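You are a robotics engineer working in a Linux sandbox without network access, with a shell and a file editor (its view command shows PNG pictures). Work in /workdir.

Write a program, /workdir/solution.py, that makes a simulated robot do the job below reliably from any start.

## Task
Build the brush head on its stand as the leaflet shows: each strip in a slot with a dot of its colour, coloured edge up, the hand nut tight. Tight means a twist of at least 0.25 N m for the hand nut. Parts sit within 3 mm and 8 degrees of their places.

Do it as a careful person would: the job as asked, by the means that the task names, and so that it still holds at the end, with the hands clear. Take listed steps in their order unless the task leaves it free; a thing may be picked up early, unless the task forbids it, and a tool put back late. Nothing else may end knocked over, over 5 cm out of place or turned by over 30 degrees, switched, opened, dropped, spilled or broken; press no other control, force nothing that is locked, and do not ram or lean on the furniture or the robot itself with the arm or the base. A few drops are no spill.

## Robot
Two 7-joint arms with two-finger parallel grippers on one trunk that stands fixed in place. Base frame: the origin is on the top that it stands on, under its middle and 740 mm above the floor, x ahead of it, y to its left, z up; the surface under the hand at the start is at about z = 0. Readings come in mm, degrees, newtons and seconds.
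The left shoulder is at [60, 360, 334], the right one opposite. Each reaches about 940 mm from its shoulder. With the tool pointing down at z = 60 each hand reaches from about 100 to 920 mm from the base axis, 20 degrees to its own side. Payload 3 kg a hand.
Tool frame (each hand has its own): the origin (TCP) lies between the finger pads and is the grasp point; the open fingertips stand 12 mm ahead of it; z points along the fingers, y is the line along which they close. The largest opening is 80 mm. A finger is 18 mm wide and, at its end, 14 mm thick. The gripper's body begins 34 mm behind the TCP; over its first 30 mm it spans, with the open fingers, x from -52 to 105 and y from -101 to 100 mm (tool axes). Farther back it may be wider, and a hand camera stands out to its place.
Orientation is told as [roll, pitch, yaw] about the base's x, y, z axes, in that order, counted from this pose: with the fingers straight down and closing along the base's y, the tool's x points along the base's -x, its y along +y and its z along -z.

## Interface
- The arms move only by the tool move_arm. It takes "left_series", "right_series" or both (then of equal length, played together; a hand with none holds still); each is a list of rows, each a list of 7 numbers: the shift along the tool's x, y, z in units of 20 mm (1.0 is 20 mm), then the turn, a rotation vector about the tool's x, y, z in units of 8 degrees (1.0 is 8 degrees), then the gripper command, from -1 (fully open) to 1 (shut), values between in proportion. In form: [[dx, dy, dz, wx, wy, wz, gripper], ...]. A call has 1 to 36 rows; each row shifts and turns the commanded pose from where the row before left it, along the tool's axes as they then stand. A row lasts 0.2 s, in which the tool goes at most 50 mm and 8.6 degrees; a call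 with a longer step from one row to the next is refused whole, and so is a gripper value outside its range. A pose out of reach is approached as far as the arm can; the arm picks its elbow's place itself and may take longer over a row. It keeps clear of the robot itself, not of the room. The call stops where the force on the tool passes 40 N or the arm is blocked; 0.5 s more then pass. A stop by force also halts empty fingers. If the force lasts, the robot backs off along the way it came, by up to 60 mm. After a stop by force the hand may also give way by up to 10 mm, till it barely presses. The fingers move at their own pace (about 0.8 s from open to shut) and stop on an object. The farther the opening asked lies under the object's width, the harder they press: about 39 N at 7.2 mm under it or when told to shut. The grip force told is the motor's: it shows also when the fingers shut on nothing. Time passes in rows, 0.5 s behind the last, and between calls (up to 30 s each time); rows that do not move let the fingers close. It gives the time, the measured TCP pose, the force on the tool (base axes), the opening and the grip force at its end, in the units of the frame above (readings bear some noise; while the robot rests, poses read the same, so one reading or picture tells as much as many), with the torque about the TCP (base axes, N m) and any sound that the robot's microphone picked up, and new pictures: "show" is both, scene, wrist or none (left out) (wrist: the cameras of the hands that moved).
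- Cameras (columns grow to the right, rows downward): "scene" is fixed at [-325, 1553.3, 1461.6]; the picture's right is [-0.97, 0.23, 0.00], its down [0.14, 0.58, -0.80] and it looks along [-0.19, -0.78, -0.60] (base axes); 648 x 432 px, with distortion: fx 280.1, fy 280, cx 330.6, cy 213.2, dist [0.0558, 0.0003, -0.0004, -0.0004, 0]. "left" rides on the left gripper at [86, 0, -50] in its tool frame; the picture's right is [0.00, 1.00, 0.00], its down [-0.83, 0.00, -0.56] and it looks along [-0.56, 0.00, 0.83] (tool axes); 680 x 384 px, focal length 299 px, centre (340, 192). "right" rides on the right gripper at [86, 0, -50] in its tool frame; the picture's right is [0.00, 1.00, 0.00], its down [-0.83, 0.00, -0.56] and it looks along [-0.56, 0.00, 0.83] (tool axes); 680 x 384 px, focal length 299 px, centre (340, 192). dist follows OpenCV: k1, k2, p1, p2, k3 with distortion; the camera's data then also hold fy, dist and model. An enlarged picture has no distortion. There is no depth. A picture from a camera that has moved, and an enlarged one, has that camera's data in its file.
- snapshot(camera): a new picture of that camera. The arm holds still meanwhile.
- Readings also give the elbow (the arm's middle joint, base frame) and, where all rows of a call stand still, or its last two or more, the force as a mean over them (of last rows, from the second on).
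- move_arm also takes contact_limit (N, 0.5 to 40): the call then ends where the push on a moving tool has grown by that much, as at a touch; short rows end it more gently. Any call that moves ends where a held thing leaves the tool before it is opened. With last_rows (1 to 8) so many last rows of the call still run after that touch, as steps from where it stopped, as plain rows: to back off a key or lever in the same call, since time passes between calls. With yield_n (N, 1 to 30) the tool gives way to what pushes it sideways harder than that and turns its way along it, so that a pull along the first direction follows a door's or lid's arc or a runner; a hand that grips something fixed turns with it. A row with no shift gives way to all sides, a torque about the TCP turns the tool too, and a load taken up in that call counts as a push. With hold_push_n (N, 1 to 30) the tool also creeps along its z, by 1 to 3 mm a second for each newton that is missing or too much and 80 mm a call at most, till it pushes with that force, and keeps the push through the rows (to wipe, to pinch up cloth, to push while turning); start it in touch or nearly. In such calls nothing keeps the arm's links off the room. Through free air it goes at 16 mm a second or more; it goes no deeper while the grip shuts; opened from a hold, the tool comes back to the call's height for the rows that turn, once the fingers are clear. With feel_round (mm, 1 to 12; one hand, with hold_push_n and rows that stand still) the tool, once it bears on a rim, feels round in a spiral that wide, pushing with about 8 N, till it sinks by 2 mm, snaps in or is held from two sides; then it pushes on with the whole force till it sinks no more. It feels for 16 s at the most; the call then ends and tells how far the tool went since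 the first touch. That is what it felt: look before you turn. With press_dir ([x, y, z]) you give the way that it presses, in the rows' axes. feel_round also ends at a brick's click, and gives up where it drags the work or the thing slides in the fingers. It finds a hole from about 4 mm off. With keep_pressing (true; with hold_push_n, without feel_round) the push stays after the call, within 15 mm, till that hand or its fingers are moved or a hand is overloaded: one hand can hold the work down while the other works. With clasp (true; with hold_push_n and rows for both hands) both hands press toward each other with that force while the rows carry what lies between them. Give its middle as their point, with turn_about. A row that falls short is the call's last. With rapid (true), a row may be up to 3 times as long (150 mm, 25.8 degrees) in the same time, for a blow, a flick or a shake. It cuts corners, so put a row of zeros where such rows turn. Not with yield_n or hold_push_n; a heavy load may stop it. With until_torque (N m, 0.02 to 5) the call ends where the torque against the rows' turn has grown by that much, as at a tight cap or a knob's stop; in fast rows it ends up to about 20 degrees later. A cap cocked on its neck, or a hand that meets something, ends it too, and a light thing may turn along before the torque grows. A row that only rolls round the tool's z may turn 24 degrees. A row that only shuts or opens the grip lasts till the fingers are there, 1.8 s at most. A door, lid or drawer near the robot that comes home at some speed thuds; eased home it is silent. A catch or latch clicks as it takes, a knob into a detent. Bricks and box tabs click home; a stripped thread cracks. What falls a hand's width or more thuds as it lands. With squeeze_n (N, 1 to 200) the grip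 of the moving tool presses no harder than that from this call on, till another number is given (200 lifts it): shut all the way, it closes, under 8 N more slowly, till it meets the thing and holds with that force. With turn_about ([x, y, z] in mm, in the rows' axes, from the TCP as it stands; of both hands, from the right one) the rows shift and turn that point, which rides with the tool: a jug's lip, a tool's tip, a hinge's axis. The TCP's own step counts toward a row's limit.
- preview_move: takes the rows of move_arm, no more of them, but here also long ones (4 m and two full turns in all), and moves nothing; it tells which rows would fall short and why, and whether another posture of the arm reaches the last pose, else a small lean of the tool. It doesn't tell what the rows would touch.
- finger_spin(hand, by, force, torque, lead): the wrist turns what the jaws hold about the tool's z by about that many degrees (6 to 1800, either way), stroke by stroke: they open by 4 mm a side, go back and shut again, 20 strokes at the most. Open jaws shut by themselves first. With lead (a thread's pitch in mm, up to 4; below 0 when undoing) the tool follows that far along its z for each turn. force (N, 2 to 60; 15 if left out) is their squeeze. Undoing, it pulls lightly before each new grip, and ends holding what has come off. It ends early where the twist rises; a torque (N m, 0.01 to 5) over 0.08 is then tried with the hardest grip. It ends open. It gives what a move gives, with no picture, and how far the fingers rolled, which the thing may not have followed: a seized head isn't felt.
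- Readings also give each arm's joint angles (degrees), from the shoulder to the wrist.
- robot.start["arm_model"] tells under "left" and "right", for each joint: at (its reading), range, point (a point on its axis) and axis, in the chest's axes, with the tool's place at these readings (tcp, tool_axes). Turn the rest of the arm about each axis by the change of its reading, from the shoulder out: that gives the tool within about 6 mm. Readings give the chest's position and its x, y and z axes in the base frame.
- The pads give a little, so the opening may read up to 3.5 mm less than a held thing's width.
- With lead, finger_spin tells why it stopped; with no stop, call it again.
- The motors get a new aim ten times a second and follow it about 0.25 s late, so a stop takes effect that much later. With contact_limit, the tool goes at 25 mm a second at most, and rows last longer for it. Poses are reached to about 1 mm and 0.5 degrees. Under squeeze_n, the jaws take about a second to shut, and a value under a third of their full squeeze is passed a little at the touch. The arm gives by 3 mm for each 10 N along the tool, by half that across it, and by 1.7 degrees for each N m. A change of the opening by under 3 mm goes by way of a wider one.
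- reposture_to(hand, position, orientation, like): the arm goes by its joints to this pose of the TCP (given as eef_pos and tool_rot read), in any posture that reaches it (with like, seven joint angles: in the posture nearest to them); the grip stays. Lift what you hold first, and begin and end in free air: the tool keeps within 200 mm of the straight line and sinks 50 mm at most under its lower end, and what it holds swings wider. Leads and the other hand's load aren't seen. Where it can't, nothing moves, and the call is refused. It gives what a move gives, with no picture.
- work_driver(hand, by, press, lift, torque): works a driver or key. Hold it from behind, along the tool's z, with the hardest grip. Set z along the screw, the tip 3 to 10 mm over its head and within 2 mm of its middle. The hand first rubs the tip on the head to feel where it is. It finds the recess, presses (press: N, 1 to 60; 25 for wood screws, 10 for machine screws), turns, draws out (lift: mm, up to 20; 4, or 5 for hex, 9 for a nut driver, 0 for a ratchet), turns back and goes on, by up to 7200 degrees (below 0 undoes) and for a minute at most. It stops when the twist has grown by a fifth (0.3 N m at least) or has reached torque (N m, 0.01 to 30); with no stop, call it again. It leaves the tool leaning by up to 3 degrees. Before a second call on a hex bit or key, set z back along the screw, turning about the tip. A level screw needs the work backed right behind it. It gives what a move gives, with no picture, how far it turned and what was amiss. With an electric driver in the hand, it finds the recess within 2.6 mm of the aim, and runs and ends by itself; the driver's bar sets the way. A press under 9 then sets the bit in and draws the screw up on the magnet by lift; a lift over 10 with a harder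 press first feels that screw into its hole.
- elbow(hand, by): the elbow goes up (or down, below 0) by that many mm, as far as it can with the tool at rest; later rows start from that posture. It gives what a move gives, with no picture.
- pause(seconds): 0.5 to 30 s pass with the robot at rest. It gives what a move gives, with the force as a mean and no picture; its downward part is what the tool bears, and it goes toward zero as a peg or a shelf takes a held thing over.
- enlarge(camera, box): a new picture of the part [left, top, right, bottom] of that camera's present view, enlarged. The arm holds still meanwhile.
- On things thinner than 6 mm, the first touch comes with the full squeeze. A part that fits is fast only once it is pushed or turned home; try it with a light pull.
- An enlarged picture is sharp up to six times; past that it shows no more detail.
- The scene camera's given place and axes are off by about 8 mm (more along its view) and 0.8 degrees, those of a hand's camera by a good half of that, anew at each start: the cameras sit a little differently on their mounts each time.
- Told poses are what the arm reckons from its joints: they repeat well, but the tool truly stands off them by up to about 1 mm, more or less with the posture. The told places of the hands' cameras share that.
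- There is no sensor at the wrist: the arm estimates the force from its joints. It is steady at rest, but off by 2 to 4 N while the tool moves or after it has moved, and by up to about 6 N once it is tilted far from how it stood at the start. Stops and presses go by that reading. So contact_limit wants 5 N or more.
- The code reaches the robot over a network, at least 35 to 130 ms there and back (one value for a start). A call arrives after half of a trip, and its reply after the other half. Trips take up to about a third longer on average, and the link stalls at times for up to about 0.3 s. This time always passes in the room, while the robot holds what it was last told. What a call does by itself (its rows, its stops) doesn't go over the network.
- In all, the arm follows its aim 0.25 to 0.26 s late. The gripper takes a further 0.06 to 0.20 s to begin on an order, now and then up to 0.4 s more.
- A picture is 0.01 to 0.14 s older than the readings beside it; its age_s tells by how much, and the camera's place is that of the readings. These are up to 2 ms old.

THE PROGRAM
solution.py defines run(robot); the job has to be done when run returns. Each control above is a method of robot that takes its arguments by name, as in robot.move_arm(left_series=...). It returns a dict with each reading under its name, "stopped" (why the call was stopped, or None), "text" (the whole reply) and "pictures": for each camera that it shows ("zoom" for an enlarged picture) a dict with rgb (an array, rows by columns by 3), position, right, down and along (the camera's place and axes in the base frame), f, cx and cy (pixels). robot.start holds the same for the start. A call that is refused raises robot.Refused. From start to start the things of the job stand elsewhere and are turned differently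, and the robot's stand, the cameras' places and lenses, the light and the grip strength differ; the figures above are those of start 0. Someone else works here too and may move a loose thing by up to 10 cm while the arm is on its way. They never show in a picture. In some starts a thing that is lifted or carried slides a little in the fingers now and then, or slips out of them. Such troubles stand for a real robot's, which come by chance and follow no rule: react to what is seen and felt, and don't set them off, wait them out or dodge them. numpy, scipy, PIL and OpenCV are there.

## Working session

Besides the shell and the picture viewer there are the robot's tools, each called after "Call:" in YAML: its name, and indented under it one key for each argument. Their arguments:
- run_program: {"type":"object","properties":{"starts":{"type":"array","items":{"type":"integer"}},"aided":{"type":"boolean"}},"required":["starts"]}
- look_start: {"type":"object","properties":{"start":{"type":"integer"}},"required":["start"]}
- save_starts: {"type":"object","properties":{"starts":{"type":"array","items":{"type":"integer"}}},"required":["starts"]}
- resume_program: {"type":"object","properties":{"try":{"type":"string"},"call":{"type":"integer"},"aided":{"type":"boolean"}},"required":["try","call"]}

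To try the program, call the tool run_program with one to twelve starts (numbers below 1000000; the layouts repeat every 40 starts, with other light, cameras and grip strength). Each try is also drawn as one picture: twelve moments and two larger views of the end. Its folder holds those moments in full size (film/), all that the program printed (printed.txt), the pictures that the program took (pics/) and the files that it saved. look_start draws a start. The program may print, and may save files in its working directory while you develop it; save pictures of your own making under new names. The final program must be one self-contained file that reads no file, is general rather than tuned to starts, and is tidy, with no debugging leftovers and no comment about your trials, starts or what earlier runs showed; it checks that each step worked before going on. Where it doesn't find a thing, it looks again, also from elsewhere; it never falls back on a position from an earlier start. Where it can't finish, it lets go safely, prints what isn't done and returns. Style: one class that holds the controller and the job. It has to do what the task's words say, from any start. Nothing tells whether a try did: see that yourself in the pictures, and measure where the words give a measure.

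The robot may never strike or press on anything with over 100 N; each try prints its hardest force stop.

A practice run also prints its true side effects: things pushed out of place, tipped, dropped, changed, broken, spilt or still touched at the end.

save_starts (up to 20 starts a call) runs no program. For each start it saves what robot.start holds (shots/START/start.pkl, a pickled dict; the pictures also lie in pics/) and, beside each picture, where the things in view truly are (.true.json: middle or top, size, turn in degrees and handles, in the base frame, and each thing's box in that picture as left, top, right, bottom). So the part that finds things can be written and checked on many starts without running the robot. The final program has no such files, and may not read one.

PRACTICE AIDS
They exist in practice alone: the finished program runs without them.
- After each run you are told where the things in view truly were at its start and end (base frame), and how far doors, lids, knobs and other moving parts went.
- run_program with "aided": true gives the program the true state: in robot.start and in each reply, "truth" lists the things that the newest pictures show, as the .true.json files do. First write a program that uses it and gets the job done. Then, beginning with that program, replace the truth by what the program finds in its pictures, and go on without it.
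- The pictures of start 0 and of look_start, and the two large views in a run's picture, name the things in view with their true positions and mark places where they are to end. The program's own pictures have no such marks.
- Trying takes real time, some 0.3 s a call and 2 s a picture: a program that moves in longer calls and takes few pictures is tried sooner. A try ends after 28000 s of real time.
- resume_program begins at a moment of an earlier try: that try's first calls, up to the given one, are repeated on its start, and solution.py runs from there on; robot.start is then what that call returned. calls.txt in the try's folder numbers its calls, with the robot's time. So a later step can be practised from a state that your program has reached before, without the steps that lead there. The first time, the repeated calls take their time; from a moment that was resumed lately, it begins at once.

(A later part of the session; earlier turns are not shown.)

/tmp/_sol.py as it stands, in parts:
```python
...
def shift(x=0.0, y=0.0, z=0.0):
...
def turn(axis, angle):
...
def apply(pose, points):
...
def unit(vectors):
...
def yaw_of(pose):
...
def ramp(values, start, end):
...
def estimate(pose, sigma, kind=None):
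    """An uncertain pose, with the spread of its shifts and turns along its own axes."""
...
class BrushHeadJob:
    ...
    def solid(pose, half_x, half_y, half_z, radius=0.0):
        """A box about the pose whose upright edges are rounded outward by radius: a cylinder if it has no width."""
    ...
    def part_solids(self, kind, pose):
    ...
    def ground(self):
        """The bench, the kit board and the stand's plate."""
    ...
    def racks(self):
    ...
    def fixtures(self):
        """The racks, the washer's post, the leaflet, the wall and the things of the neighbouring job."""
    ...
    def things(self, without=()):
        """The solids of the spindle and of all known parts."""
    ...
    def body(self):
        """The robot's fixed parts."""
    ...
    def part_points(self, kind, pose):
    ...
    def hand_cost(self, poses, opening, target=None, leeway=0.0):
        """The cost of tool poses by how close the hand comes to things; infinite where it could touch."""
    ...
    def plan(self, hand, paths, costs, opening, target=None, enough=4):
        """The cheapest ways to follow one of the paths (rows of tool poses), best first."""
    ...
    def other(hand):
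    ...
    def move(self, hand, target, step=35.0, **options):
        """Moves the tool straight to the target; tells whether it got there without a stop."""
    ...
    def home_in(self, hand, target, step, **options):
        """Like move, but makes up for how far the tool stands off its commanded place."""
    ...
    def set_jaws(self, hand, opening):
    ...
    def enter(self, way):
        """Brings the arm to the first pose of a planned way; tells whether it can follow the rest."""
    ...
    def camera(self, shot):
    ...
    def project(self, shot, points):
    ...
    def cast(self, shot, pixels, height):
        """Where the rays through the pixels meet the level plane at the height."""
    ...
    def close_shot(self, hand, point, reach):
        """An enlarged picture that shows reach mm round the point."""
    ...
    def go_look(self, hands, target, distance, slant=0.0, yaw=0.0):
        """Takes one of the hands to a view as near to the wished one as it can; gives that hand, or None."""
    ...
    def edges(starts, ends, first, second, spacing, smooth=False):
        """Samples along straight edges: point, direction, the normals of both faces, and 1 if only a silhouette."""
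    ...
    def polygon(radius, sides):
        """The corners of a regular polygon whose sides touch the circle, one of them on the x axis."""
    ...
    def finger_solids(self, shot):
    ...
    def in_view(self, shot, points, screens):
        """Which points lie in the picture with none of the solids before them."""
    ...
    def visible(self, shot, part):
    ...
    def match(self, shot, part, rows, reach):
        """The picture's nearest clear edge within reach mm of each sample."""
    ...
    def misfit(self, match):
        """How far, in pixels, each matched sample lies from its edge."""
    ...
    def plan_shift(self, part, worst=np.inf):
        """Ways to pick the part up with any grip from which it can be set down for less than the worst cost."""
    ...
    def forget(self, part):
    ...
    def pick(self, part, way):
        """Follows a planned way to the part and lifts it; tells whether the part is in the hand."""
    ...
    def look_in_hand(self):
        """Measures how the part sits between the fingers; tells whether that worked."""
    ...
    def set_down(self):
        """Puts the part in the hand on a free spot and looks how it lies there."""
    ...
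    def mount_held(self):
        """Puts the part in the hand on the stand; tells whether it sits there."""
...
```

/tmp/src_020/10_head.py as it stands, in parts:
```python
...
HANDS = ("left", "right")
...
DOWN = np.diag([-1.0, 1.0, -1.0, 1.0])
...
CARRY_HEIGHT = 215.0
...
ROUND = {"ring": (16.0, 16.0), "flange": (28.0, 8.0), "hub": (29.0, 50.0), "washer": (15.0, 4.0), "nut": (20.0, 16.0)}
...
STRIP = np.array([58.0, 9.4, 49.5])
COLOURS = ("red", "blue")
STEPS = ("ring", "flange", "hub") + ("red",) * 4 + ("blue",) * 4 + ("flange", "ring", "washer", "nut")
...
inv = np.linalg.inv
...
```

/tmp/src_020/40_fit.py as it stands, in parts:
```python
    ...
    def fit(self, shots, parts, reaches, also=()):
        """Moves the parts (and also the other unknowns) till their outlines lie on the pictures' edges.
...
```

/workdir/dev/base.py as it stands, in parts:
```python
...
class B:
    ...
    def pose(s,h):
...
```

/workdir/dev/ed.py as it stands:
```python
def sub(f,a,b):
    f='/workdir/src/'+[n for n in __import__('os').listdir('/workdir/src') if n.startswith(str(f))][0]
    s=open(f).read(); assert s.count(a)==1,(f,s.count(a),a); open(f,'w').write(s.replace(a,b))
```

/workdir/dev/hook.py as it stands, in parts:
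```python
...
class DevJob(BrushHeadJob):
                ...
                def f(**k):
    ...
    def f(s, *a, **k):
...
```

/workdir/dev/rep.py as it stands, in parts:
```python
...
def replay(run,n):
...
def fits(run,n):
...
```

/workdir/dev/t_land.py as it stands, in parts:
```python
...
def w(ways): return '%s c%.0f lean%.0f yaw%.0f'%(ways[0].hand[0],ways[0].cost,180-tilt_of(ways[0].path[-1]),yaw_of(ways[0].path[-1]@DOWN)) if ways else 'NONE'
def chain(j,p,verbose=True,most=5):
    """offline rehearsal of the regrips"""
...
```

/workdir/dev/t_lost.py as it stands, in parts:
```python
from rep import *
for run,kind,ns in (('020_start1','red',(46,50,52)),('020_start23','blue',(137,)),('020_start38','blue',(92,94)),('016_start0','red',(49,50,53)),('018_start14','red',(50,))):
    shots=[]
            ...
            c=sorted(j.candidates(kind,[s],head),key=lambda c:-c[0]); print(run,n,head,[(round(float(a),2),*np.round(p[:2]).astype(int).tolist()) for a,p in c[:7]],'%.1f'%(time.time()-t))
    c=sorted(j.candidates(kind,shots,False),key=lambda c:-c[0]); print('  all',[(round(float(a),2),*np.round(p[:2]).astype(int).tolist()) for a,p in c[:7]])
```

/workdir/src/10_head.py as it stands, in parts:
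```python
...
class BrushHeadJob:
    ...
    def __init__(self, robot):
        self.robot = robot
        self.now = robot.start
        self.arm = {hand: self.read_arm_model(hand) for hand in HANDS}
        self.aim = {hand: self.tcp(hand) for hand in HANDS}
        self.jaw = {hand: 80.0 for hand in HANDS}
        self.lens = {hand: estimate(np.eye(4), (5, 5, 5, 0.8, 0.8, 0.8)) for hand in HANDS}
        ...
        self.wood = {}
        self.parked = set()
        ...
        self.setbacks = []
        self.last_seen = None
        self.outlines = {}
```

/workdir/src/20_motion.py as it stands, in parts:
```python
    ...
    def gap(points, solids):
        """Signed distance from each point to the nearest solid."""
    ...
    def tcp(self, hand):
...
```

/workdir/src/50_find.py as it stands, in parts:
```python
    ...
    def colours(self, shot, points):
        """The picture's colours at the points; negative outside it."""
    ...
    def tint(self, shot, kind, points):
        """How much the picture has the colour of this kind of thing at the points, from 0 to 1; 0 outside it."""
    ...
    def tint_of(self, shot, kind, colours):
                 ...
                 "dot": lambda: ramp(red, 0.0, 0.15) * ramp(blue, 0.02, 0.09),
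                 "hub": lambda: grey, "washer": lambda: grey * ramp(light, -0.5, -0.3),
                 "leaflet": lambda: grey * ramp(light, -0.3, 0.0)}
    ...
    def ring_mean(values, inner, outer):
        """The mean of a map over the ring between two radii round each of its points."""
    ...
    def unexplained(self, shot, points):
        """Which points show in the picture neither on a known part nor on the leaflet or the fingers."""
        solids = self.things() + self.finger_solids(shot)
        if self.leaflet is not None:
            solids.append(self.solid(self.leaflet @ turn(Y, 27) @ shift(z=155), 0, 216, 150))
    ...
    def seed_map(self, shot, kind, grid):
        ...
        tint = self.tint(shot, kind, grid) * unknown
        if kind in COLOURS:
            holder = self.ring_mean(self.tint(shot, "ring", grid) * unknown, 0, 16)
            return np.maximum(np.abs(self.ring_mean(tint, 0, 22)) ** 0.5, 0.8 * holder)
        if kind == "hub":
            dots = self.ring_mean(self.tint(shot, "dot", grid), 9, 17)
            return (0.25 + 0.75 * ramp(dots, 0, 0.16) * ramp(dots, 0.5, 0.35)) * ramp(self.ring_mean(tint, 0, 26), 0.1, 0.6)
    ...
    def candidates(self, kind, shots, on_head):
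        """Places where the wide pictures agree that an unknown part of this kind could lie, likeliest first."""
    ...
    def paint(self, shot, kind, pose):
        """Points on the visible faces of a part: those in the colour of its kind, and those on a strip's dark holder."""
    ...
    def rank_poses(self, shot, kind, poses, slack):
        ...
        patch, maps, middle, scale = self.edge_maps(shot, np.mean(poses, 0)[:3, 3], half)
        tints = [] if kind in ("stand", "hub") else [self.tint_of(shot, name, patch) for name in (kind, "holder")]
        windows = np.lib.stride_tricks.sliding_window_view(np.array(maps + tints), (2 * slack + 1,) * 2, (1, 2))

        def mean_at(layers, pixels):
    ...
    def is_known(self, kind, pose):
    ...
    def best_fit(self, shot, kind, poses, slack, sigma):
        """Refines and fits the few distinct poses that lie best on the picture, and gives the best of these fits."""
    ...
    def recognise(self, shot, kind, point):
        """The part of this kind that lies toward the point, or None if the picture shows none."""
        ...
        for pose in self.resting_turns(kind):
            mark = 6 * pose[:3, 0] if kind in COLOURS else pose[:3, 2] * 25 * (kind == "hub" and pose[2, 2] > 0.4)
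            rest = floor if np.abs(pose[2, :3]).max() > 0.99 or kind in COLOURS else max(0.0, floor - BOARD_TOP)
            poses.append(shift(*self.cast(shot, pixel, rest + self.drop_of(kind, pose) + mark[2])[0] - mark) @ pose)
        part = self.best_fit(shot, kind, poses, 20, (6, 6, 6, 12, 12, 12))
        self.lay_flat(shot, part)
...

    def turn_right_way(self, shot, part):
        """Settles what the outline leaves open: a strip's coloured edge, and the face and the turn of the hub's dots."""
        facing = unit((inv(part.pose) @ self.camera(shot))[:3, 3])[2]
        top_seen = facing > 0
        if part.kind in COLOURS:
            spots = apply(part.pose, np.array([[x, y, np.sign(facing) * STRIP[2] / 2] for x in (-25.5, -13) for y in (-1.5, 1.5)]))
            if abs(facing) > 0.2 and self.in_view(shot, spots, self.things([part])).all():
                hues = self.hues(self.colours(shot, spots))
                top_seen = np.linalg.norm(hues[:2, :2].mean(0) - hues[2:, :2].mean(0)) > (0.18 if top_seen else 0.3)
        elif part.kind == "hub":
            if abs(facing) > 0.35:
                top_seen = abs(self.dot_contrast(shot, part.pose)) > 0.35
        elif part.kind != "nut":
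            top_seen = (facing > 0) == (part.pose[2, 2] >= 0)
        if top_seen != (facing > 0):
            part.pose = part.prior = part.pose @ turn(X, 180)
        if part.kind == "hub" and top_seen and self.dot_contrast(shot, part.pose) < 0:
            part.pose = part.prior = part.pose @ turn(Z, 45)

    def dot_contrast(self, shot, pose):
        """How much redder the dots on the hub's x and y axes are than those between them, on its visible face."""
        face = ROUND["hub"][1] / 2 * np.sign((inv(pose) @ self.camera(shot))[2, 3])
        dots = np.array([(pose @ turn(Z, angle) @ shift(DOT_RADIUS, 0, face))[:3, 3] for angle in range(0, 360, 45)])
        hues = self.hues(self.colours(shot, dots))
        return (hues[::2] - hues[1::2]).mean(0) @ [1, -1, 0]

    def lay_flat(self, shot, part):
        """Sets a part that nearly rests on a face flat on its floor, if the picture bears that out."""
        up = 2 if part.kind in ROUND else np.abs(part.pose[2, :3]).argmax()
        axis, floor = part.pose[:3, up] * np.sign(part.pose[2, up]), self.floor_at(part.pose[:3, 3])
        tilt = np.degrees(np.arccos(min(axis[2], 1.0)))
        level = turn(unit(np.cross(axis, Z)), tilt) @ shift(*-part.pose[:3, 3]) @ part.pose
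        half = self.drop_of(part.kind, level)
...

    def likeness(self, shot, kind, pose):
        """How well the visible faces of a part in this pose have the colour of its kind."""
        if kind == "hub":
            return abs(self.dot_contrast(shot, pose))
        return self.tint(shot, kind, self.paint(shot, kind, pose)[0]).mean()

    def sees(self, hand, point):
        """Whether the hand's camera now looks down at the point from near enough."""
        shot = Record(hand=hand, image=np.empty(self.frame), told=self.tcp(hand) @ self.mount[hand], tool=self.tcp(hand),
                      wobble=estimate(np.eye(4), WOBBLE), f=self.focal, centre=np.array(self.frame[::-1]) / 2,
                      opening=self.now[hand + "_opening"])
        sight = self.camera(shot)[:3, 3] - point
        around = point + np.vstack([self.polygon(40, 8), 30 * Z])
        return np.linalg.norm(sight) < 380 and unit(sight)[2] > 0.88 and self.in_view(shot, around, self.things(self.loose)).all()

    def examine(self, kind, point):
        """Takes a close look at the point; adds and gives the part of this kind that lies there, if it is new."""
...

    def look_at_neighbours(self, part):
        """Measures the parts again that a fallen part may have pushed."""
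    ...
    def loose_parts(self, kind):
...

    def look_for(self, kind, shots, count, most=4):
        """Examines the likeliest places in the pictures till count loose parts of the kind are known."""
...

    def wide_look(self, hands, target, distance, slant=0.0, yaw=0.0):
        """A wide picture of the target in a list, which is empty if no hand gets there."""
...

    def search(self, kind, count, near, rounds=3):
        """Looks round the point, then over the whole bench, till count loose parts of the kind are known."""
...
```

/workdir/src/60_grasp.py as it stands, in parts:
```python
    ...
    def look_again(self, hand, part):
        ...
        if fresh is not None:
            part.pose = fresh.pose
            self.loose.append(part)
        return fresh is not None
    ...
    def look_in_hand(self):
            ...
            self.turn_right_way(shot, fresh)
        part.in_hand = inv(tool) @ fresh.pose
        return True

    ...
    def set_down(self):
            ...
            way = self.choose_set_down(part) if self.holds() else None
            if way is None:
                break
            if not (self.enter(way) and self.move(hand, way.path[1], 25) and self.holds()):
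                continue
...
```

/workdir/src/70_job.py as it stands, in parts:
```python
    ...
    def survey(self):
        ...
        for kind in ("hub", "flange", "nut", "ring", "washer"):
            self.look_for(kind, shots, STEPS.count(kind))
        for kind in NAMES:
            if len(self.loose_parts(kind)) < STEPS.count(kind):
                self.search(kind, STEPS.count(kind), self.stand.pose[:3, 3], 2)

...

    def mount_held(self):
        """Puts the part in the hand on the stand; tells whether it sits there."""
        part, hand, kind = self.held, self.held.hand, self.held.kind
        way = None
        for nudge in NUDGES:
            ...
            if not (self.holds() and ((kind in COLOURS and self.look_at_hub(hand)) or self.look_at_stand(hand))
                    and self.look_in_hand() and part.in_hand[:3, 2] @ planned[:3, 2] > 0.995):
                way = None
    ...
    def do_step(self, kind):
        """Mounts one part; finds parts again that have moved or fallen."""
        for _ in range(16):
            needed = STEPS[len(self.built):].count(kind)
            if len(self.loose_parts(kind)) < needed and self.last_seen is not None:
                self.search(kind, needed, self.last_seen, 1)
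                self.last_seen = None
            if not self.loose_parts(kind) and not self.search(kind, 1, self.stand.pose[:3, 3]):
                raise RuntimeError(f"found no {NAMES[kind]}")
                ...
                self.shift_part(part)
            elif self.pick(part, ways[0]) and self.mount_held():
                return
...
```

View /workdir/pics/m1.png

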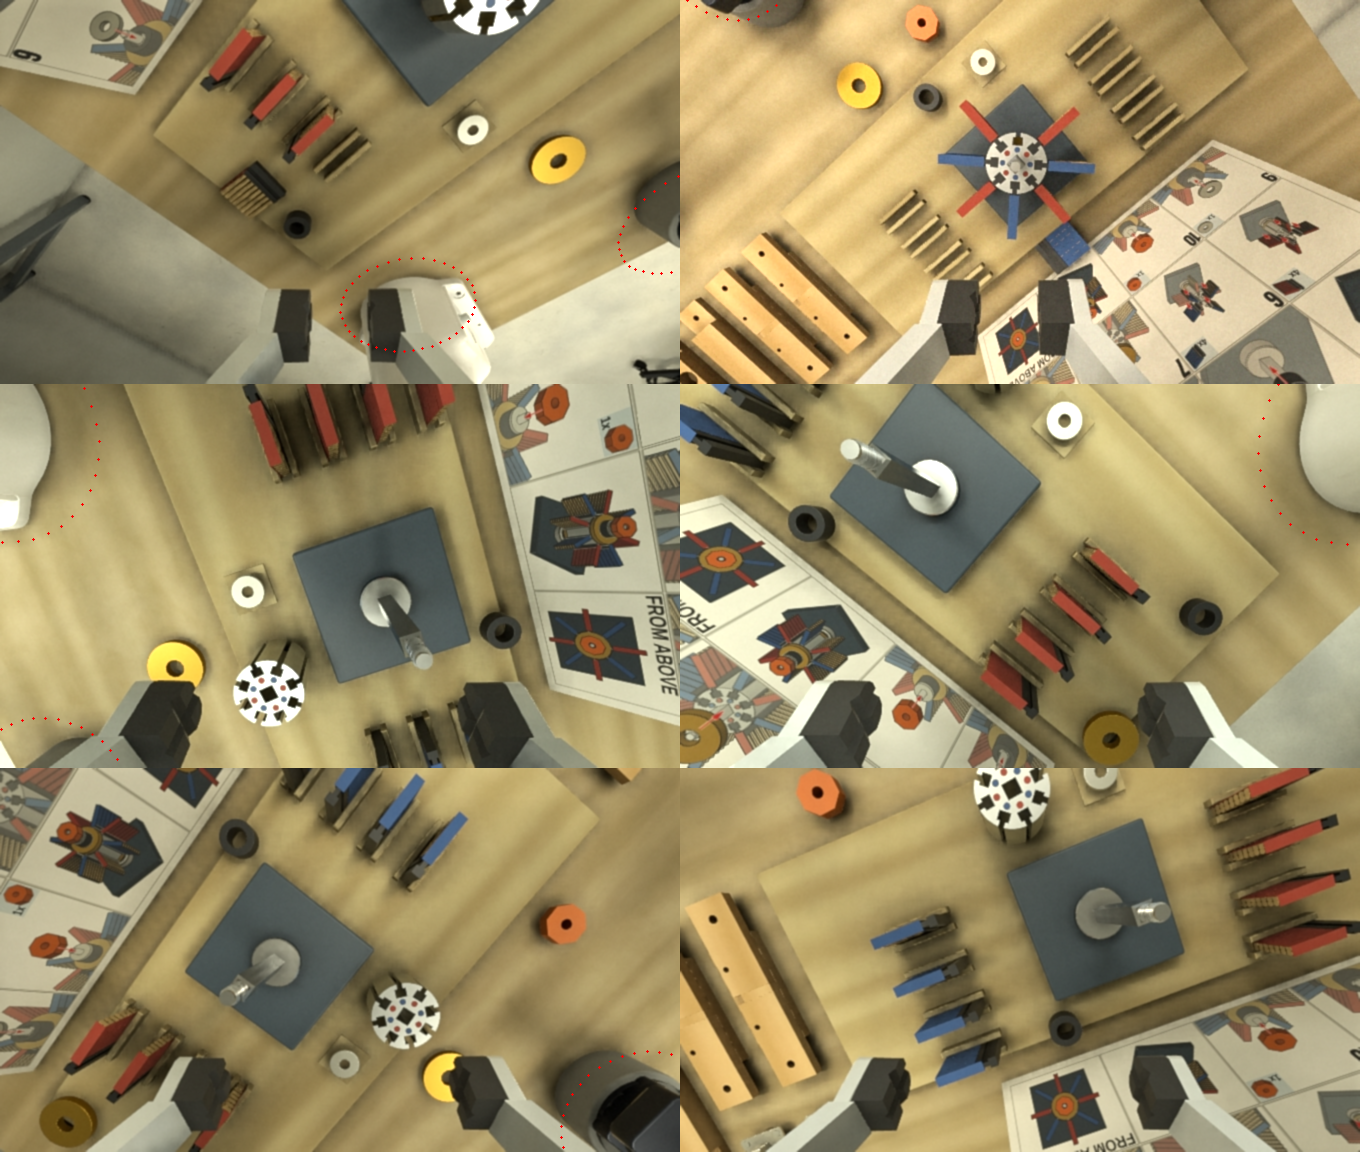

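```bash
cd /workdir/dev; python3 - <<'E'
from ed import sub
sub(50,'''        """Which points show in the picture neither on a known part nor on the leaflet or the fingers."""
        solids = self.things() + self.finger_solids(shot)
''','''        """Which points show in the picture neither on a known part nor on the leaflet, the fingers or the trunk's foot."""
        solids = self.things() + self.finger_solids(shot) + [self.solid(shift(-60, 0, 15), 0, 0, 15, 95)]
''')
sub(50,'''            holder = self.ring_mean(self.tint(shot, "ring", grid) * unknown, 0, 16)
            return np.maximum(np.abs(self.ring_mean(tint, 0, 22)) ** 0.5, 0.8 * holder)
''','''            holder = self.ring_mean(self.tint(shot, "ring", grid) * unknown, 0, 16)
            on_bench = ramp(self.ring_mean(self.tint(shot, "wood", grid), 30, 50), 0.05, 0.25)
            return np.maximum(np.abs(self.ring_mean(tint, 0, 22)) ** 0.5, 0.8 * holder * on_bench)
''')
sub(50,'''                 "hub": lambda: grey,''','''                 "wood": lambda: ramp(np.abs(red), 0.16, 0.1) * ramp(np.abs(blue), 0.18, 0.1),
                 "hub": lambda: grey,''')
sub(50,'''        if kind in COLOURS:
            _, y, z = np.sign(sight) * STRIP / 2
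''','''        if kind in COLOURS:
            _, y, z = np.sign(sight) * STRIP / 2
''')
sub(50,'''        tints = [] if kind in ("stand", "hub") else [self.tint_of(shot, name, patch) for name in (kind, "holder")]
''','''        tints = [] if kind in ("stand", "hub") else [
            np.maximum(self.tint_of(shot, kind, patch), 0.35 * (kind in COLOURS)), self.tint_of(shot, "holder", patch)]
''')
sub(50,'''            mark = 6 * pose[:3, 0] if kind''','''            mark = -4 * pose[:3, 0] if kind''')
sub(50,'''        part = self.best_fit(shot, kind, poses, 20, (6, 6, 6, 12, 12, 12))''','''        part = self.best_fit(shot, kind, poses, 26 if kind in COLOURS else 20, (6, 6, 6, 12, 12, 12))''')
s=open('/workdir/src/50_find.py').read()
a=s.index('    def turn_right_way('); b=s.index('    def dot_contrast(')
s=s[:a]+'''    def turn_right_way(self, shot, part):
        """Settles what the outline leaves open: which way up a part is, the turn of the hub's dots, a strip's colour."""
        _, side, facing = unit((inv(part.pose) @ self.camera(shot))[:3, 3])
        flipped = False
        if part.kind in COLOURS:
            flipped = self.strip_is_flipped(shot, part, side, facing)
        elif part.kind == "hub":
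            flipped = abs(facing) > 0.35 and (abs(self.dot_contrast(shot, part.pose)) > 0.35) != (facing > 0)
        elif part.kind != "nut":
            flipped = part.pose[2, 2] < 0
        if flipped:
            part.pose = part.prior = part.pose @ turn(X, 180)
        if part.kind == "hub" and (facing > 0) != flipped and self.dot_contrast(shot, part.pose) < 0:
            part.pose = part.prior = part.pose @ turn(Z, 45)
        if part.kind in COLOURS:
            part.kind = max(COLOURS, key=lambda colour: self.likeness(shot, colour, part.pose) + 0.4 * (colour == part.kind))

    def strip_is_flipped(self, shot, part, side, facing):
        """Whether the picture shows a strip's coloured face or coloured edge where its pose has the plain one."""
        screens = self.things([part]) + self.racks()
        face = apply(part.pose, np.array([[x, np.sign(side) * STRIP[1] / 2, z] for x in (-4, 6, 16, 24) for z in (-18, -6, 6, 18)]))
        face = face[self.in_view(shot, face, screens)]
        if abs(side) > 0.6 and len(face) > 5:
            return (max(self.tint(shot, colour, face).mean() for colour in COLOURS) > 0.35) != (side < 0)
        edge = apply(part.pose, np.array([[x, y, np.sign(facing) * STRIP[2] / 2] for x in (-25.5, -13) for y in (-1.5, 1.5)]))
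        if abs(facing) < 0.2 or not self.in_view(shot, edge, screens).all():
            return False
        hues = self.hues(self.colours(shot, edge))
        contrast = np.linalg.norm(hues[:2, :2].mean(0) - hues[2:, :2].mean(0))
        return contrast < 0.18 if facing > 0 else contrast > 0.3

'''+s[b:]
a=s.index('    def likeness('); b=s.index('    def sees(')
s=s[:a]+'''    def likeness(self, shot, kind, pose):
        """How well the visible faces of a part in this pose have the colour of its kind."""
        if kind == "hub":
            return abs(self.dot_contrast(shot, pose))
        points, *holder = self.paint(shot, kind, pose)
        if holder:
            _, y, z = apply(inv(pose), points).T
            points = points[(y < -4) | (z > 24)]
            if not len(points):
                return self.tint(shot, "holder", holder[0]).mean()
        return self.tint(shot, kind, points).mean()

'''+s[b:]
a=s.index('    def examine('); b=s.index('    def look_at_neighbours(')
s=s[:a]+'''    def examine(self, kind, point, yaw=0):
        """Takes a close look at the point; adds and gives the part of this kind that lies there, if it is new."""
        hand = next((hand for hand in HANDS if not yaw and hand not in self.parked and self.sees(hand, point)), None)
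        hand = hand or self.go_look(HANDS, point, 290, 20 * bool(yaw), yaw)
        part = hand and self.recognise(self.close_shot(hand, point, 66 if kind in COLOURS else 55), kind, point)
        if not part or self.is_known(part.kind, part.pose):
            return None
        mounted = [solid for other in self.built if other.kind in COLOURS for solid in self.part_solids(other.kind, other.pose)]
        if self.gap(self.part_points(kind, part.pose), mounted).min() < -3.5 and part.share < 0.85:
            return None
        self.loose = [other for other in self.loose if np.linalg.norm(other.pose[:3, 3] - part.pose[:3, 3]) > 7] + [part]
        return part

'''+s[b:]
a=s.index('    def look_for('); b=s.index('    def wide_look(')
s=s[:a]+'''    def look_for(self, kind, shots, count, examined):
        """Examines the likeliest places in the pictures, twice at most, till count loose parts of the kind are known."""
        places = self.candidates(kind, shots, False) + (self.candidates(kind, shots, True) if len(self.built) > 2 else [])
        before = len(examined)
        for rating, point in sorted(places, key=lambda place: -place[0]):
            if len(self.loose_parts(kind)) >= count or len(examined) >= before + 4:
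                break
            looks = sum(np.linalg.norm(point - other) < 18 for other in examined)
            if self.gap(point[None], self.things())[0] > 0 and looks < 1 + (rating > 0.3):
                examined.append(point)
                self.examine(kind, point, 70 * looks)
        return len(self.loose_parts(kind)) >= count

'''+s[b:]
a=s.index('    def search(')
s=s[:a]+'''    def search(self, kind, count, near):
        """Looks round the point, then over the whole bench, till count loose parts of the kind are known."""
        places = [(25, 0), (-60, 200), (-60, -200), (-150, 0), (110, 0), (40, 330), (40, -330), (-170, 250), (-170, -250)]
        places = apply(self.board, np.array([[x, y, 0.0] for x, y in places]))
        views = [(near * [1, 1, 0], *view) for view in ((400, 0, 0), (330, 20, 70), (330, 20, -70))]
        shots, examined = [], []
        for view in views + [(place, 380, 0, 0) for place in places] + [(place, 330, 25, 70) for place in places]:
            shots = shots[-3:] + self.wide_look(HANDS, *view)
            if shots and self.look_for(kind, shots, count, examined):
                self.look_at_neighbours(self.loose[-1])
                return True
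        return False
'''
open('/workdir/src/50_find.py','w').write(s)
sub(70,'self.look_for(kind, shots, STEPS.count(kind))','self.look_for(kind, shots, STEPS.count(kind), [])')
sub(70,'self.search(kind, STEPS.count(kind), self.stand.pose[:3, 3], 2)','self.search(kind, STEPS.count(kind), self.stand.pose[:3, 3])')
sub(70,'''        for _ in range(16):
            needed = STEPS[len(self.built):].count(kind)
            if len(self.loose_parts(kind)) < needed and self.last_seen is not None:
                self.search(kind, needed, self.last_seen, 1)
                self.last_seen = None
''','''        self.last_seen = None
        for _ in range(24):
            needed = STEPS[len(self.built):].count(kind)
            if len(self.loose_parts(kind)) < needed and self.last_seen is not None:
                self.search(kind, needed, self.last_seen)
                self.last_seen = None
''')
sub(70,'''            elif self.pick(part, ways[0]) and self.mount_held():''','''            elif self.pick(part, ways[0]) and self.mount_held(kind):''')
sub(70,'''    def mount_held(self):
        """Puts the part in the hand on the stand; tells whether it sits there."""
        part, hand, kind = self.held, self.held.hand, self.held.kind
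''','''    def mount_held(self, kind):
        """Puts the part in the hand on the stand, if it is of this kind; tells whether it sits there."""
        part, hand = self.held, self.held.hand
''')
sub(70,'''            if way is None:
                break
            self.move(hand, way.path[0], 25)''','''            if way is None or part.kind != kind:
                break
            self.move(hand, way.path[0], 25)''')
sub(70,'''                    and self.look_in_hand() and part.in_hand[:3, 2] @ planned[:3, 2] > 0.995):''','''                    and self.look_in_hand() and part.kind == kind and part.in_hand[:3, 2] @ planned[:3, 2] > 0.995):''')
sub(60,'''        part.in_hand = inv(tool) @ fresh.pose
        return True''','''        part.kind, part.in_hand = fresh.kind, inv(tool) @ fresh.pose
        return True''')
sub(60,'''            part.pose = fresh.pose
            self.loose.append(part)''','''            part.kind, part.pose = fresh.kind, fresh.pose
            self.loose.append(part)''')
E
sed -i 's/^    c=sorted(j.candidates(kind,shots,False)/    if shots: c=sorted(j.candidates(kind,shots,False)/' t_lost.py; python3 t_lost.py | grep -v True
cat > t_lost2.py <<'E'
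from rep import *
for run,kind,ns in (('020_start23','blue',(138,142,147,152,156,176)),('020_start38','blue',(93,95,97,99,101)),('016_start0','red',(52,54)),('018_start14','red',(51,))):
    for n in ns:
        j,s=replay(run,n); F=max(fits(run,n),key=lambda f:f.share); j.loose=[p for p in j.loose if np.linalg.norm(p.pose[:3,3]-F.pose[:3,3])>10]
        for off in (8,-19):
            pt=(F.pose@shift(off))[:3,3]; pt=j.cast(s,j.project(s,pt),30)[0]
            t=time.time(); p=j.recognise(s,kind if off>0 else 'red',pt)
            print(run,n,off,None if p is None else (p.kind,np.round(p.pose[:3,3],1),np.round(p.pose[2,:3],2),round(p.share,2),round(float(j.likeness(s,p.kind,p.pose)),2)),'%.1fs'%(time.time()-t))
j,s=replay('020_start1',50); p=j.recognise(s,'red',np.array([358,332,30.])); print(p and (p.kind,p.pose,p.share,j.likeness(s,'red',p.pose)))
j,s=replay('020_start1',52); p=j.recognise(s,'red',np.array([348,334,30.])); print(p and (p.kind,p.pose,p.share,j.likeness(s,'red',p.pose)))
E
python3 t_lost2.py
```

```text
020_start1 46 False [(0.37, 352, 336), (0.31, 456, 482), (0.31, 550, 476), (0.25, 64, 12), (0.22, 314, 86)] 0.3
020_start1 50 False [(0.38, 358, 332), (0.17, 488, 480), (0.14, 310, 102)] 0.2
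020_start1 52 False [(0.37, 348, 334), (0.19, 596, 470)] 0.2
  all [(0.49, 358, 332), (0.25, 64, 12), (0.2, 550, 476), (0.19, 314, 86), (0.18, 456, 482)]
020_start23 137 False [(0.62, 310, 68)] 0.2
  all [(0.62, 310, 68)]
020_start38 92 False [(0.63, 488, 74), (0.23, 66, 2), (0.21, 422, 114), (0.18, 310, 70), (0.18, 344, 40), (0.18, 390, 40), (0.17, 422, 68)] 0.2
020_start38 94 False [(0.64, 494, 72), (0.22, 406, 74), (0.2, 578, 462), (0.15, 422, 128), (0.15, 370, 40), (0.15, 476, -304)] 0.2
  all [(0.76, 494, 72), (0.24, 406, 74), (0.23, 420, 114), (0.21, 66, 4), (0.21, 312, 70), (0.21, 344, 40), (0.2, 390, 40)]
018_start14 50 False [(0.39, 318, 248), (0.24, 316, 80), (0.24, 64, 12), (0.19, 418, 96), (0.18, 466, -220), (0.18, 456, 484)] 0.2
  all [(0.39, 318, 248), (0.24, 316, 80), (0.24, 64, 12), (0.19, 418, 96), (0.18, 466, -220), (0.18, 456, 484)]
020_start23 138 8 ('blue', array([308.4,  59.1,  24.8]), array([-0.15, -0.99, -0.02]), np.float32(0.97), 1.0) 1.0s
020_start23 138 -19 ('blue', array([308.4,  59.1,  23.9]), array([-0.12, -0.99,  0.02]), np.float32(1.0), 1.0) 1.0s
020_start23 142 8 ('blue', array([339.8, 150.7,  17.4]), array([-0.11, -0.99,  0.07]), np.float32(0.97), 1.0) 1.0s
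020_start23 142 -19 ('blue', array([339.8, 150.7,  17.4]), array([-0.11, -0.99,  0.07]), np.float32(0.97), 1.0) 1.0s
020_start23 147 8 ('blue', array([339.4, 149.8,  19.2]), array([-0.15, -0.99,  0.03]), np.float32(0.95), 1.0) 1.0s
020_start23 147 -19 ('blue', array([339.4, 149.8,  19.2]), array([-0.15, -0.99,  0.03]), np.float32(0.95), 1.0) 0.9s
020_start23 152 8 ('blue', array([339.3, 150. ,  16.5]), array([ 0., -1., -0.]), np.float32(0.98), 1.0) 0.9s
020_start23 152 -19 ('blue', array([339.3, 150. ,  16.5]), array([ 0., -1., -0.]), np.float32(0.98), 1.0) 0.9s
020_start23 156 8 ('blue', array([340.6, 150. ,  17.5]), array([-0.12, -0.99, -0.08]), np.float32(0.97), 1.0) 0.8s
020_start23 156 -19 ('blue', array([340.7, 150. ,  17.5]), array([-0.12, -0.99, -0.08]), np.float32(0.97), 1.0) 0.8s
020_start23 176 8 ('blue', array([343.1, 148.5,  16.5]), array([ 0., -1.,  0.]), np.float32(0.98), 1.0) 0.9s
020_start23 176 -19 ('blue', array([343.1, 148.5,  16.5]), array([ 0., -1.,  0.]), np.float32(0.98), 1.0) 1.0s
020_start38 93 8 ('blue', array([494.9,  63.2,   9. ]), array([-0.08, -0.98, -0.16]), np.float32(0.92), 1.0) 1.0s
020_start38 93 -19 ('blue', array([495.7,  63.1,  17.7]), array([-0.26, -0.96, -0.07]), np.float32(0.89), 0.86) 1.0s
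020_start38 95 8 ('blue', array([496.5,  64. ,  16.2]), array([ 0.18, -0.98, -0.11]), np.float32(0.93), 0.88) 1.0s
020_start38 95 -19 ('blue', array([496.5,  64. ,  15.6]), array([ 0.18, -0.98, -0.09]), np.float32(0.88), 0.88) 1.0s
020_start38 97 8 ('blue', array([496.8,  64. ,  15.8]), array([ 0.17, -0.98, -0.11]), np.float32(0.92), 0.9) 1.0s
020_start38 97 -19 ('blue', array([496.6,  64. ,  13.5]), array([ 0.15, -0.99, -0.05]), np.float32(0.92), 0.91) 1.1s
020_start38 99 8 ('blue', array([496.1,  63. ,  19.1]), array([-0.23, -0.97, -0.07]), np.float32(0.96), 0.9) 1.1s
020_start38 99 -19 ('blue', array([496.5,  64. ,  14.8]), array([ 0.17, -0.98, -0.08]), np.float32(0.89), 0.88) 1.1s
020_start38 101 8 ('blue', array([498.7,  64.2,  17.8]), array([ 0.18, -0.98, -0.09]), np.float32(0.88), 1.0) 1.0s
020_start38 101 -19 ('blue', array([494.8,  63.9,   4.7]), array([-0., -1., -0.]), np.float32(0.84), 1.0) 1.0s
016_start0 52 8 ('red', array([450.8, 254.9,  36.7]), array([0., 0., 1.]), np.float32(0.99), 1.0) 1.1s
016_start0 52 -19 ('red', array([450.8, 254.9,  36.6]), array([0., 0., 1.]), np.float32(0.95), 1.0) 1.2s
016_start0 54 8 ('red', array([ 260.9, -146.8,   36.1]), array([0., 0., 1.]), np.float32(0.99), 1.0) 1.2s
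016_start0 54 -19 ('red', array([ 260.9, -146.8,   36.1]), array([0., 0., 1.]), np.float32(0.99), 1.0) 1.2s
018_start14 51 8 ('red', array([317.8, 254.3,  36.6]), array([ 0., -0.,  1.]), np.float32(0.95), 1.0) 1.2s
018_start14 51 -19 ('red', array([317.8, 254.3,  36.6]), array([ 0., -0.,  1.]), np.float32(0.96), 1.0) 1.2s
('red', array([[  0.12,   0.  ,   0.99, 356.59],
       [  0.99,   0.  ,  -0.12, 358.34],
       [ -0.  ,   1.  ,  -0.  ,  16.56],
       [  0.  ,   0.  ,   0.  ,   1.  ]]), np.float32(0.7905225), np.float32(1.0))
('red', array([[  0.1 ,   0.  ,   1.  , 354.81],
       [  1.  ,  -0.  ,  -0.1 , 357.72],
       [  0.  ,   1.  ,  -0.  ,  16.66],
       [  0.  ,   0.  ,   0.  ,   1.  ]]), np.float32(0.74086803), np.float32(1.0))
```

```bash
cd /workdir/dev; cat > t_flat.py <<'E'
from rep import *
from collections import defaultdict
R=defaultdict(list)
for n in (142,143,144,147,148,152,153,156,157,161,165,170,176,180):
    j,s=replay('020_start23',n); F=max(fits('020_start23',n),key=lambda f:f.share); j.loose=[p for p in j.loose if np.linalg.norm(p.pose[:3,3]-F.pose[:3,3])>10]
    p=estimate(F.pose,np.ones(6),'blue'); j.turn_right_way(s,p)
    yaw=yaw_of(p.pose); f=estimate(shift(*p.pose[:2,3],16.7)@turn(Z,yaw)@turn(X,-90),(3,0.05,3,0.05,5,0.05),'blue')
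    j.fit([s],[f],(2,1.2,0.7)); m=j.match(s,f,j.visible(s,f),1.2)
    # signed outward offset in the strip's own axes
    P=apply(f.pose,m.points); out=[]
    for ax in (0,2):
        d=((j.project(s,P+f.pose[:3,ax])-j.project(s,P))*m.normals).sum(1); sel=np.abs(d)>0.6*m.scale
        for pt,e in zip(m.points[sel],(-j.misfit(m)/d)[sel]): R[(ax,round(pt[ax],1),round(pt[1],1))].append(e)
    t=[t for t in s.truth if 'blue' in t['name'] and np.linalg.norm(f.pose[:3,3]-t['centre'])<10]
    print(n,round(f.share,2),f.seen,np.round(f.pose[:3,3],1),t and (t[0]['centre'],t[0]['tilt'],t[0].get('size')))
for k in sorted(R): print(k,len(R[k]),np.round(np.percentile(R[k],[25,50,75]),2))
E
python3 t_flat.py
```

```text
142 0.88 65 [339.9 150.6  16.7] ([340.0, 151.0, 17.0], 90, [58.0, 9.0, 49.0])
143 0.89 65 [339.8 150.4  16.7] ([340.0, 151.0, 17.0], 90, [58.0, 9.0, 49.0])
144 0.98 65 [339.8 150.5  16.7] ([340.0, 151.0, 17.0], 90, [58.0, 9.0, 49.0])
147 0.83 65 [339.6 149.8  16.7] ([339.0, 150.0, 17.0], 90, [58.0, 9.0, 49.0])
148 0.82 65 [338.5 150.9  16.7] ([339.0, 150.0, 17.0], 90, [58.0, 9.0, 49.0])
152 1.0 65 [339.2 150.1  16.7] ([341.0, 149.0, 17.0], 90, [58.0, 9.0, 49.0])
153 1.0 65 [339.7 150.4  16.7] ([341.0, 149.0, 17.0], 90, [58.0, 9.0, 49.0])
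156 0.94 65 [340.5 150.2  16.7] ([342.0, 149.0, 17.0], 90, [58.0, 9.0, 49.0])
157 1.0 65 [340.8 150.1  16.7] ([342.0, 149.0, 17.0], 90, [58.0, 9.0, 49.0])
161 0.98 65 [340.7 149.7  16.7] ([342.0, 149.0, 17.0], 90, [58.0, 9.0, 49.0])
165 0.91 65 [340.2 149.9  16.7] ([342.0, 149.0, 17.0], 90, [58.0, 9.0, 49.0])
170 1.0 65 [340.1 150.1  16.7] ([341.0, 149.0, 17.0], 90, [58.0, 9.0, 49.0])
176 1.0 65 [343.  148.6  16.7] ([344.0, 148.0, 17.0], 90, [58.0, 9.0, 49.0])
180 0.82 65 [339.2 149.8  16.7] ([339.0, 150.0, 17.0], 90, [58.0, 9.0, 49.0])
(0, np.float64(-29.0), np.float64(-4.6)) 168 [-0.01  0.02  0.08]
(0, np.float64(-10.0), np.float64(-4.5)) 168 [-0.22  0.44  0.51]
(0, np.float64(28.8), np.float64(-4.5)) 168 [-0.03 -0.    0.03]
(2, np.float64(-24.8), np.float64(-4.5)) 154 [-0.3  -0.13 -0.07]
(2, np.float64(24.5), np.float64(-4.6)) 42 [-0.05  0.01  0.04]
(2, np.float64(24.8), np.float64(-4.7)) 210 [0.01 0.06 0.17]/workdir/dev/t_flat.py:13: RuntimeWarning: divide by zero encountered in divide
  for pt,e in zip(m.points[sel],(-j.misfit(m)/d)[sel]): R[(ax,round(pt[ax],1),round(pt[1],1))].append(e)
```

```bash
cd /workdir/dev; python3 - <<'E'
from ed import sub
sub(40,'self.edges(flap - 10 * X, flap - 10 * X + (2 * top - 1) * Z, side, side, 4)','self.edges(flap - 9.6 * X, flap - 9.6 * X + (2 * top - 1) * Z, side, side, 4)')
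sub(60,'''    # ------------------------------------------------------------------ handling parts
''','''    def plan_drag(self, part):
        """Ways to press one fingertip on a part that allows no grip and to slide it toward more open ground."""
        points, middle = self.part_points(part.kind, part.pose), part.pose[:3, 3]
        solids = self.fixtures() + self.things([part])
        deepest = min(self.gap(points, solids + self.ground()).min(), 0) - 1.5
        around = np.vstack([self.polygon(radius, 16) + height * Z for radius, height in ((40, 25), (90, 60))])

        def room_at(place):
            return np.clip(self.gap(place * [1, 1, 0] + around, solids + self.body()), -20, 40).mean()

        pulls = [length * turn(Z, heading)[:3, 0] for length in (22, 45, 80, 120) for heading in range(0, 360, 15)]
        pulls = [pull for pull in pulls if room_at(middle + pull) > room_at(middle) + 1 and self.on_bench(middle + pull)
                 and self.gap(points + np.linspace(0, 1, 16)[:, None, None] * pull, solids + self.ground()).min() > deepest]
        if part.kind in COLOURS:
            up = np.abs(part.pose[2, :3]).argmax()
            spots = np.insert(list(product((-0.6, 0, 0.6), repeat=2)), up, np.sign(part.pose[2, up]), 1) * STRIP / 2
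        else:
            spots = self.polygon((ROUND[part.kind][0] + 9) / 2, 8) + np.sign(part.pose[2, 2]) * ROUND[part.kind][1] / 2 * Z
        presses = []
        for spot, pitch, yaw, side in product(apply(part.pose, spots), (0, 20, -20, 32, -32), range(0, 360, 15), (47, -47)):
            tool = turn(Z, yaw) @ turn(Y, pitch) @ DOWN
            tip = tool[:3, :3] @ [-9 * np.sign(pitch), side, 12]
            presses.append((shift(*spot - tip) @ tool, 0.2 * abs(pitch) + 0.2 * np.linalg.norm(spot - middle)))
        free = np.isfinite(self.hand_cost(np.array([tool for tool, _ in presses]), 80, part))
        options = [([shift(z=CARRY_HEIGHT - tool[2, 3]) @ tool, shift(z=12) @ tool, tool, shift(*pull) @ tool],
                    cost - 3 * room_at(middle + pull)) for pull in sorted(pulls, key=lambda pull: -room_at(middle + pull))[:8]
                   for (tool, cost), usable in zip(presses, free) if usable]
        return sorted((way for hand in HANDS if options for way in self.plan(hand, *zip(*options), 80, part, 1)),
                      key=lambda way: way.cost)

    # ------------------------------------------------------------------ handling parts
''')
sub(60,'''    def shift_part(self, part):
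        """Brings a part that lies awkwardly to a place where it lies better."""
        ways = self.plan_shift(part)
        if not ways:
            self.forget(part)
        elif self.pick(part, ways[0]):
            self.look_in_hand()
            self.set_down()
''','''    def drag(self, part, way):
        """Slides a part along the planned way with a fingertip, and looks where it has got to."""
        hand, (start, over, touch, end) = way.hand, way.path
        self.set_jaws(hand, 80)
        if not (self.enter(way) and self.move(hand, over, 25)):
            return
        self.home_in(hand, shift(z=-5) @ touch, 2, contact_limit=5)
        pull = end[:3, 3] - touch[:3, 3]
        self.move(hand, shift(*pull) @ self.aim[hand], 5, hold_push_n=7, press_dir=(-touch[2, :3]).tolist())
        self.aim[hand][:3, 3] = self.tcp(hand)[:3, 3]
        self.move(hand, shift(*pull) @ start, 20)
        self.setbacks.append((hand, touch))
        self.forget(part)
        self.examine(part.kind, part.pose[:3, 3] + pull)

    def shift_part(self, part):
        """Brings a part that lies awkwardly to a place where it lies better."""
        ways = self.plan_shift(part)
        if ways:
            if self.pick(part, ways[0]):
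                self.look_in_hand()
                self.set_down()
            return
        ways = self.plan_drag(part)
        if ways:
            self.drag(part, ways[0])
        else:
            self.forget(part)
''')
sub(20,'''    def plate(self):''','''    def on_bench(self, point):
        """Whether a place lies safely on this job's part of the bench."""
        ahead, aside, _ = (inv(self.board) @ shift(*point))[:3, 3]
        return point[0] > 60 and ahead < 250 and abs(aside) < 295

    def plate(self):''')
E
sed -i 's/if d: p.pose=shift(\*d\[0\].pull)@p.pose; out.append(.drag %s %s.%(w(d),np.round(d\[0\].pull))); continue/if d: pull=d[0].path[3][:3,3]-d[0].path[2][:3,3]; p.pose=shift(*pull)@p.pose; out.append("drag %s %s (%.0fs)"%(w(d),np.round(pull),time.time()-t)); continue/' t_land.py
python3 t_lost2.py | grep start23 | awk 'NR%2' | cut -c1-120
python3 - <<'E'
from t_land import *
j,s=replay('020_start38',93); j.loose=[p for p in j.loose if p.kind!='blue']
p=estimate(shift(495,63,10)@turn(Z,91)@turn(X,-80),np.ones(6),'blue'); print(*chain(j,p),flush=True)
j,s=replay('020_start35',30); print(len(j.built)); p=[p for p in j.loose if p.kind=='ring' and p.pose[1,3]>300][0]; j.loose=[o for o in j.loose if o is not p]; print(*chain(j,p),flush=True)
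j,s=replay('020_start18',30); print(len(j.built)); p=[p for p in j.loose if p.kind=='ring' and p.pose[1,3]>250][0]; j.loose=[o for o in j.loose if o is not p]; print(*chain(j,p),flush=True)
E
```

```text
020_start23 138 8 ('blue', array([308.4,  59.3,  23.1]), array([ 0.01, -1.  ,  0.01]), np.float32(1.0), 1.0) 1.3s
020_start23 142 8 ('blue', array([339.9, 150.5,  16.8]), array([-0., -1.,  0.]), np.float32(0.98), 1.0) 1.5s
020_start23 147 8 ('blue', array([339.6, 149.8,  17. ]), array([ 0., -1.,  0.]), np.float32(1.0), 1.0) 1.4s
020_start23 152 8 ('blue', array([339.4, 150.1,  16.4]), array([-0., -1., -0.]), np.float32(0.98), 1.0) 1.4s
020_start23 156 8 ('blue', array([340.7, 150. ,  17.3]), array([-0.04, -1.  , -0.07]), np.float32(0.98), 1.0) 1.5s
020_start23 176 8 ('blue', array([343.1, 148.6,  16.4]), array([-0., -1.,  0.]), np.float32(1.0), 1.0) 1.4s
STUCK ['drag r c-63 lean0 yaw0 [ -6. -21.   0.] (6s)', 'drag r c-69 lean0 yaw0 [-11. -19.   0.] (6s)', 'drag l c-76 lean0 yaw0 [-6. 21.  0.] (7s)', 'NOSHIFT 5s']Traceback (most recent call last):
  File "<stdin>", line 4, in <module>
  File "/workdir/dev/rep.py", line 5, in replay
    d=pickle.load(open(D+'/s%03d.pkl'%n,'rb')); st=d.pop('state')
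                  ~~~~^^^^^^^^^^^^^^^^^^^^^^^
FileNotFoundError: [Errno 2] No such file or directory: '/workdir/runs/020_start35/s030.pkl'
```

```bash
cd /workdir/dev; python3 - <<'E'
from t_land import *
j,s=replay('020_start38',93); j.loose=[p for p in j.loose if p.kind!='blue']
print(j.leaflet[:3,3],yaw_of(j.leaflet),j.board[:3,3],[ (p.kind,np.round(p.pose[:3,3])) for p in j.loose])
for roll in (-80,-100):
  p=estimate(shift(495,63,10)@turn(Z,91)@turn(X,roll),np.ones(6),'blue')
  pts=j.part_points('blue',p.pose); so=j.fixtures()+j.things()
  around = np.vstack([j.polygon(radius, 16) + height * Z for radius, height in ((40, 25), (90, 60))])
  for dy in (0,-22,-45,-80,-120,-200,-260,80,120,200,300):
    q=estimate(shift(0,dy)@p.pose,np.ones(6),'blue'); t=time.time(); ws=j.plan_shift(q) if roll==-100 else []
    print(roll,dy,'gap %.1f %.1f'%(j.gap(pts+[0,dy,0],so).min(),j.gap(pts+[0,dy,0],j.ground()).min()),'room %.1f'%np.clip(j.gap(q.pose[:3,3]*[1,1,0]+around,so+j.body()),-20,40).mean(),w(ws),'%.0fs'%(time.time()-t))
E
```

```text
[518.54 101.08   0.  ] 0.904229429490583 [340.38  95.58   0.  ] [('washer', array([250., 140.,  22.])), ('nut', array([166., 116.,   8.])), ('ring', array([236.,  62.,  20.])), ('flange', array([163.,   3.,   4.]))]
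-80 0 gap 1.0 -1.1 room 18.7 NONE 0s
-80 -22 gap 1.3 -1.0 room 18.9 NONE 0s
-80 -45 gap 1.6 -1.0 room 18.4 NONE 0s
-80 -80 gap 2.1 -0.9 room 17.2 NONE 0s
-80 -120 gap 2.6 -0.9 room 16.2 NONE 0s
-80 -200 gap 3.9 -0.7 room 27.0 NONE 0s
-80 -260 gap -8.8 -0.6 room 29.1 NONE 0s
-80 80 gap -0.2 -1.2 room 18.3 NONE 0s
-80 120 gap -0.7 -1.3 room 16.6 NONE 0s
-80 200 gap -1.8 -1.4 room 15.1 NONE 0s
-80 300 gap 11.3 -1.3 room 33.6 NONE 0s
-100 0 gap 3.4 -1.1 room 18.7 NONE 5s
-100 -22 gap 3.7 -1.0 room 18.9 NONE 5s
-100 -45 gap 4.0 -1.0 room 18.4 NONE 5s
-100 -80 gap 4.5 -0.9 room 17.2 l c92 lean10 yaw1 5s
-100 -120 gap 5.1 -0.9 room 16.2 l c89 lean10 yaw1 4s
-100 -200 gap 6.3 -0.7 room 27.0 l c119 lean9 yaw1 6s
-100 -260 gap -8.8 -0.6 room 29.1 l c103 lean5 yaw1 5s
-100 80 gap 2.3 -1.2 room 18.3 NONE 4s
-100 120 gap 1.7 -1.3 room 16.6 NONE 4s
-100 200 gap 0.6 -1.4 room 15.1 l c89 lean10 yaw1 5s
-100 300 gap 11.3 -1.3 room 33.6 l c91 lean10 yaw1 7s
```

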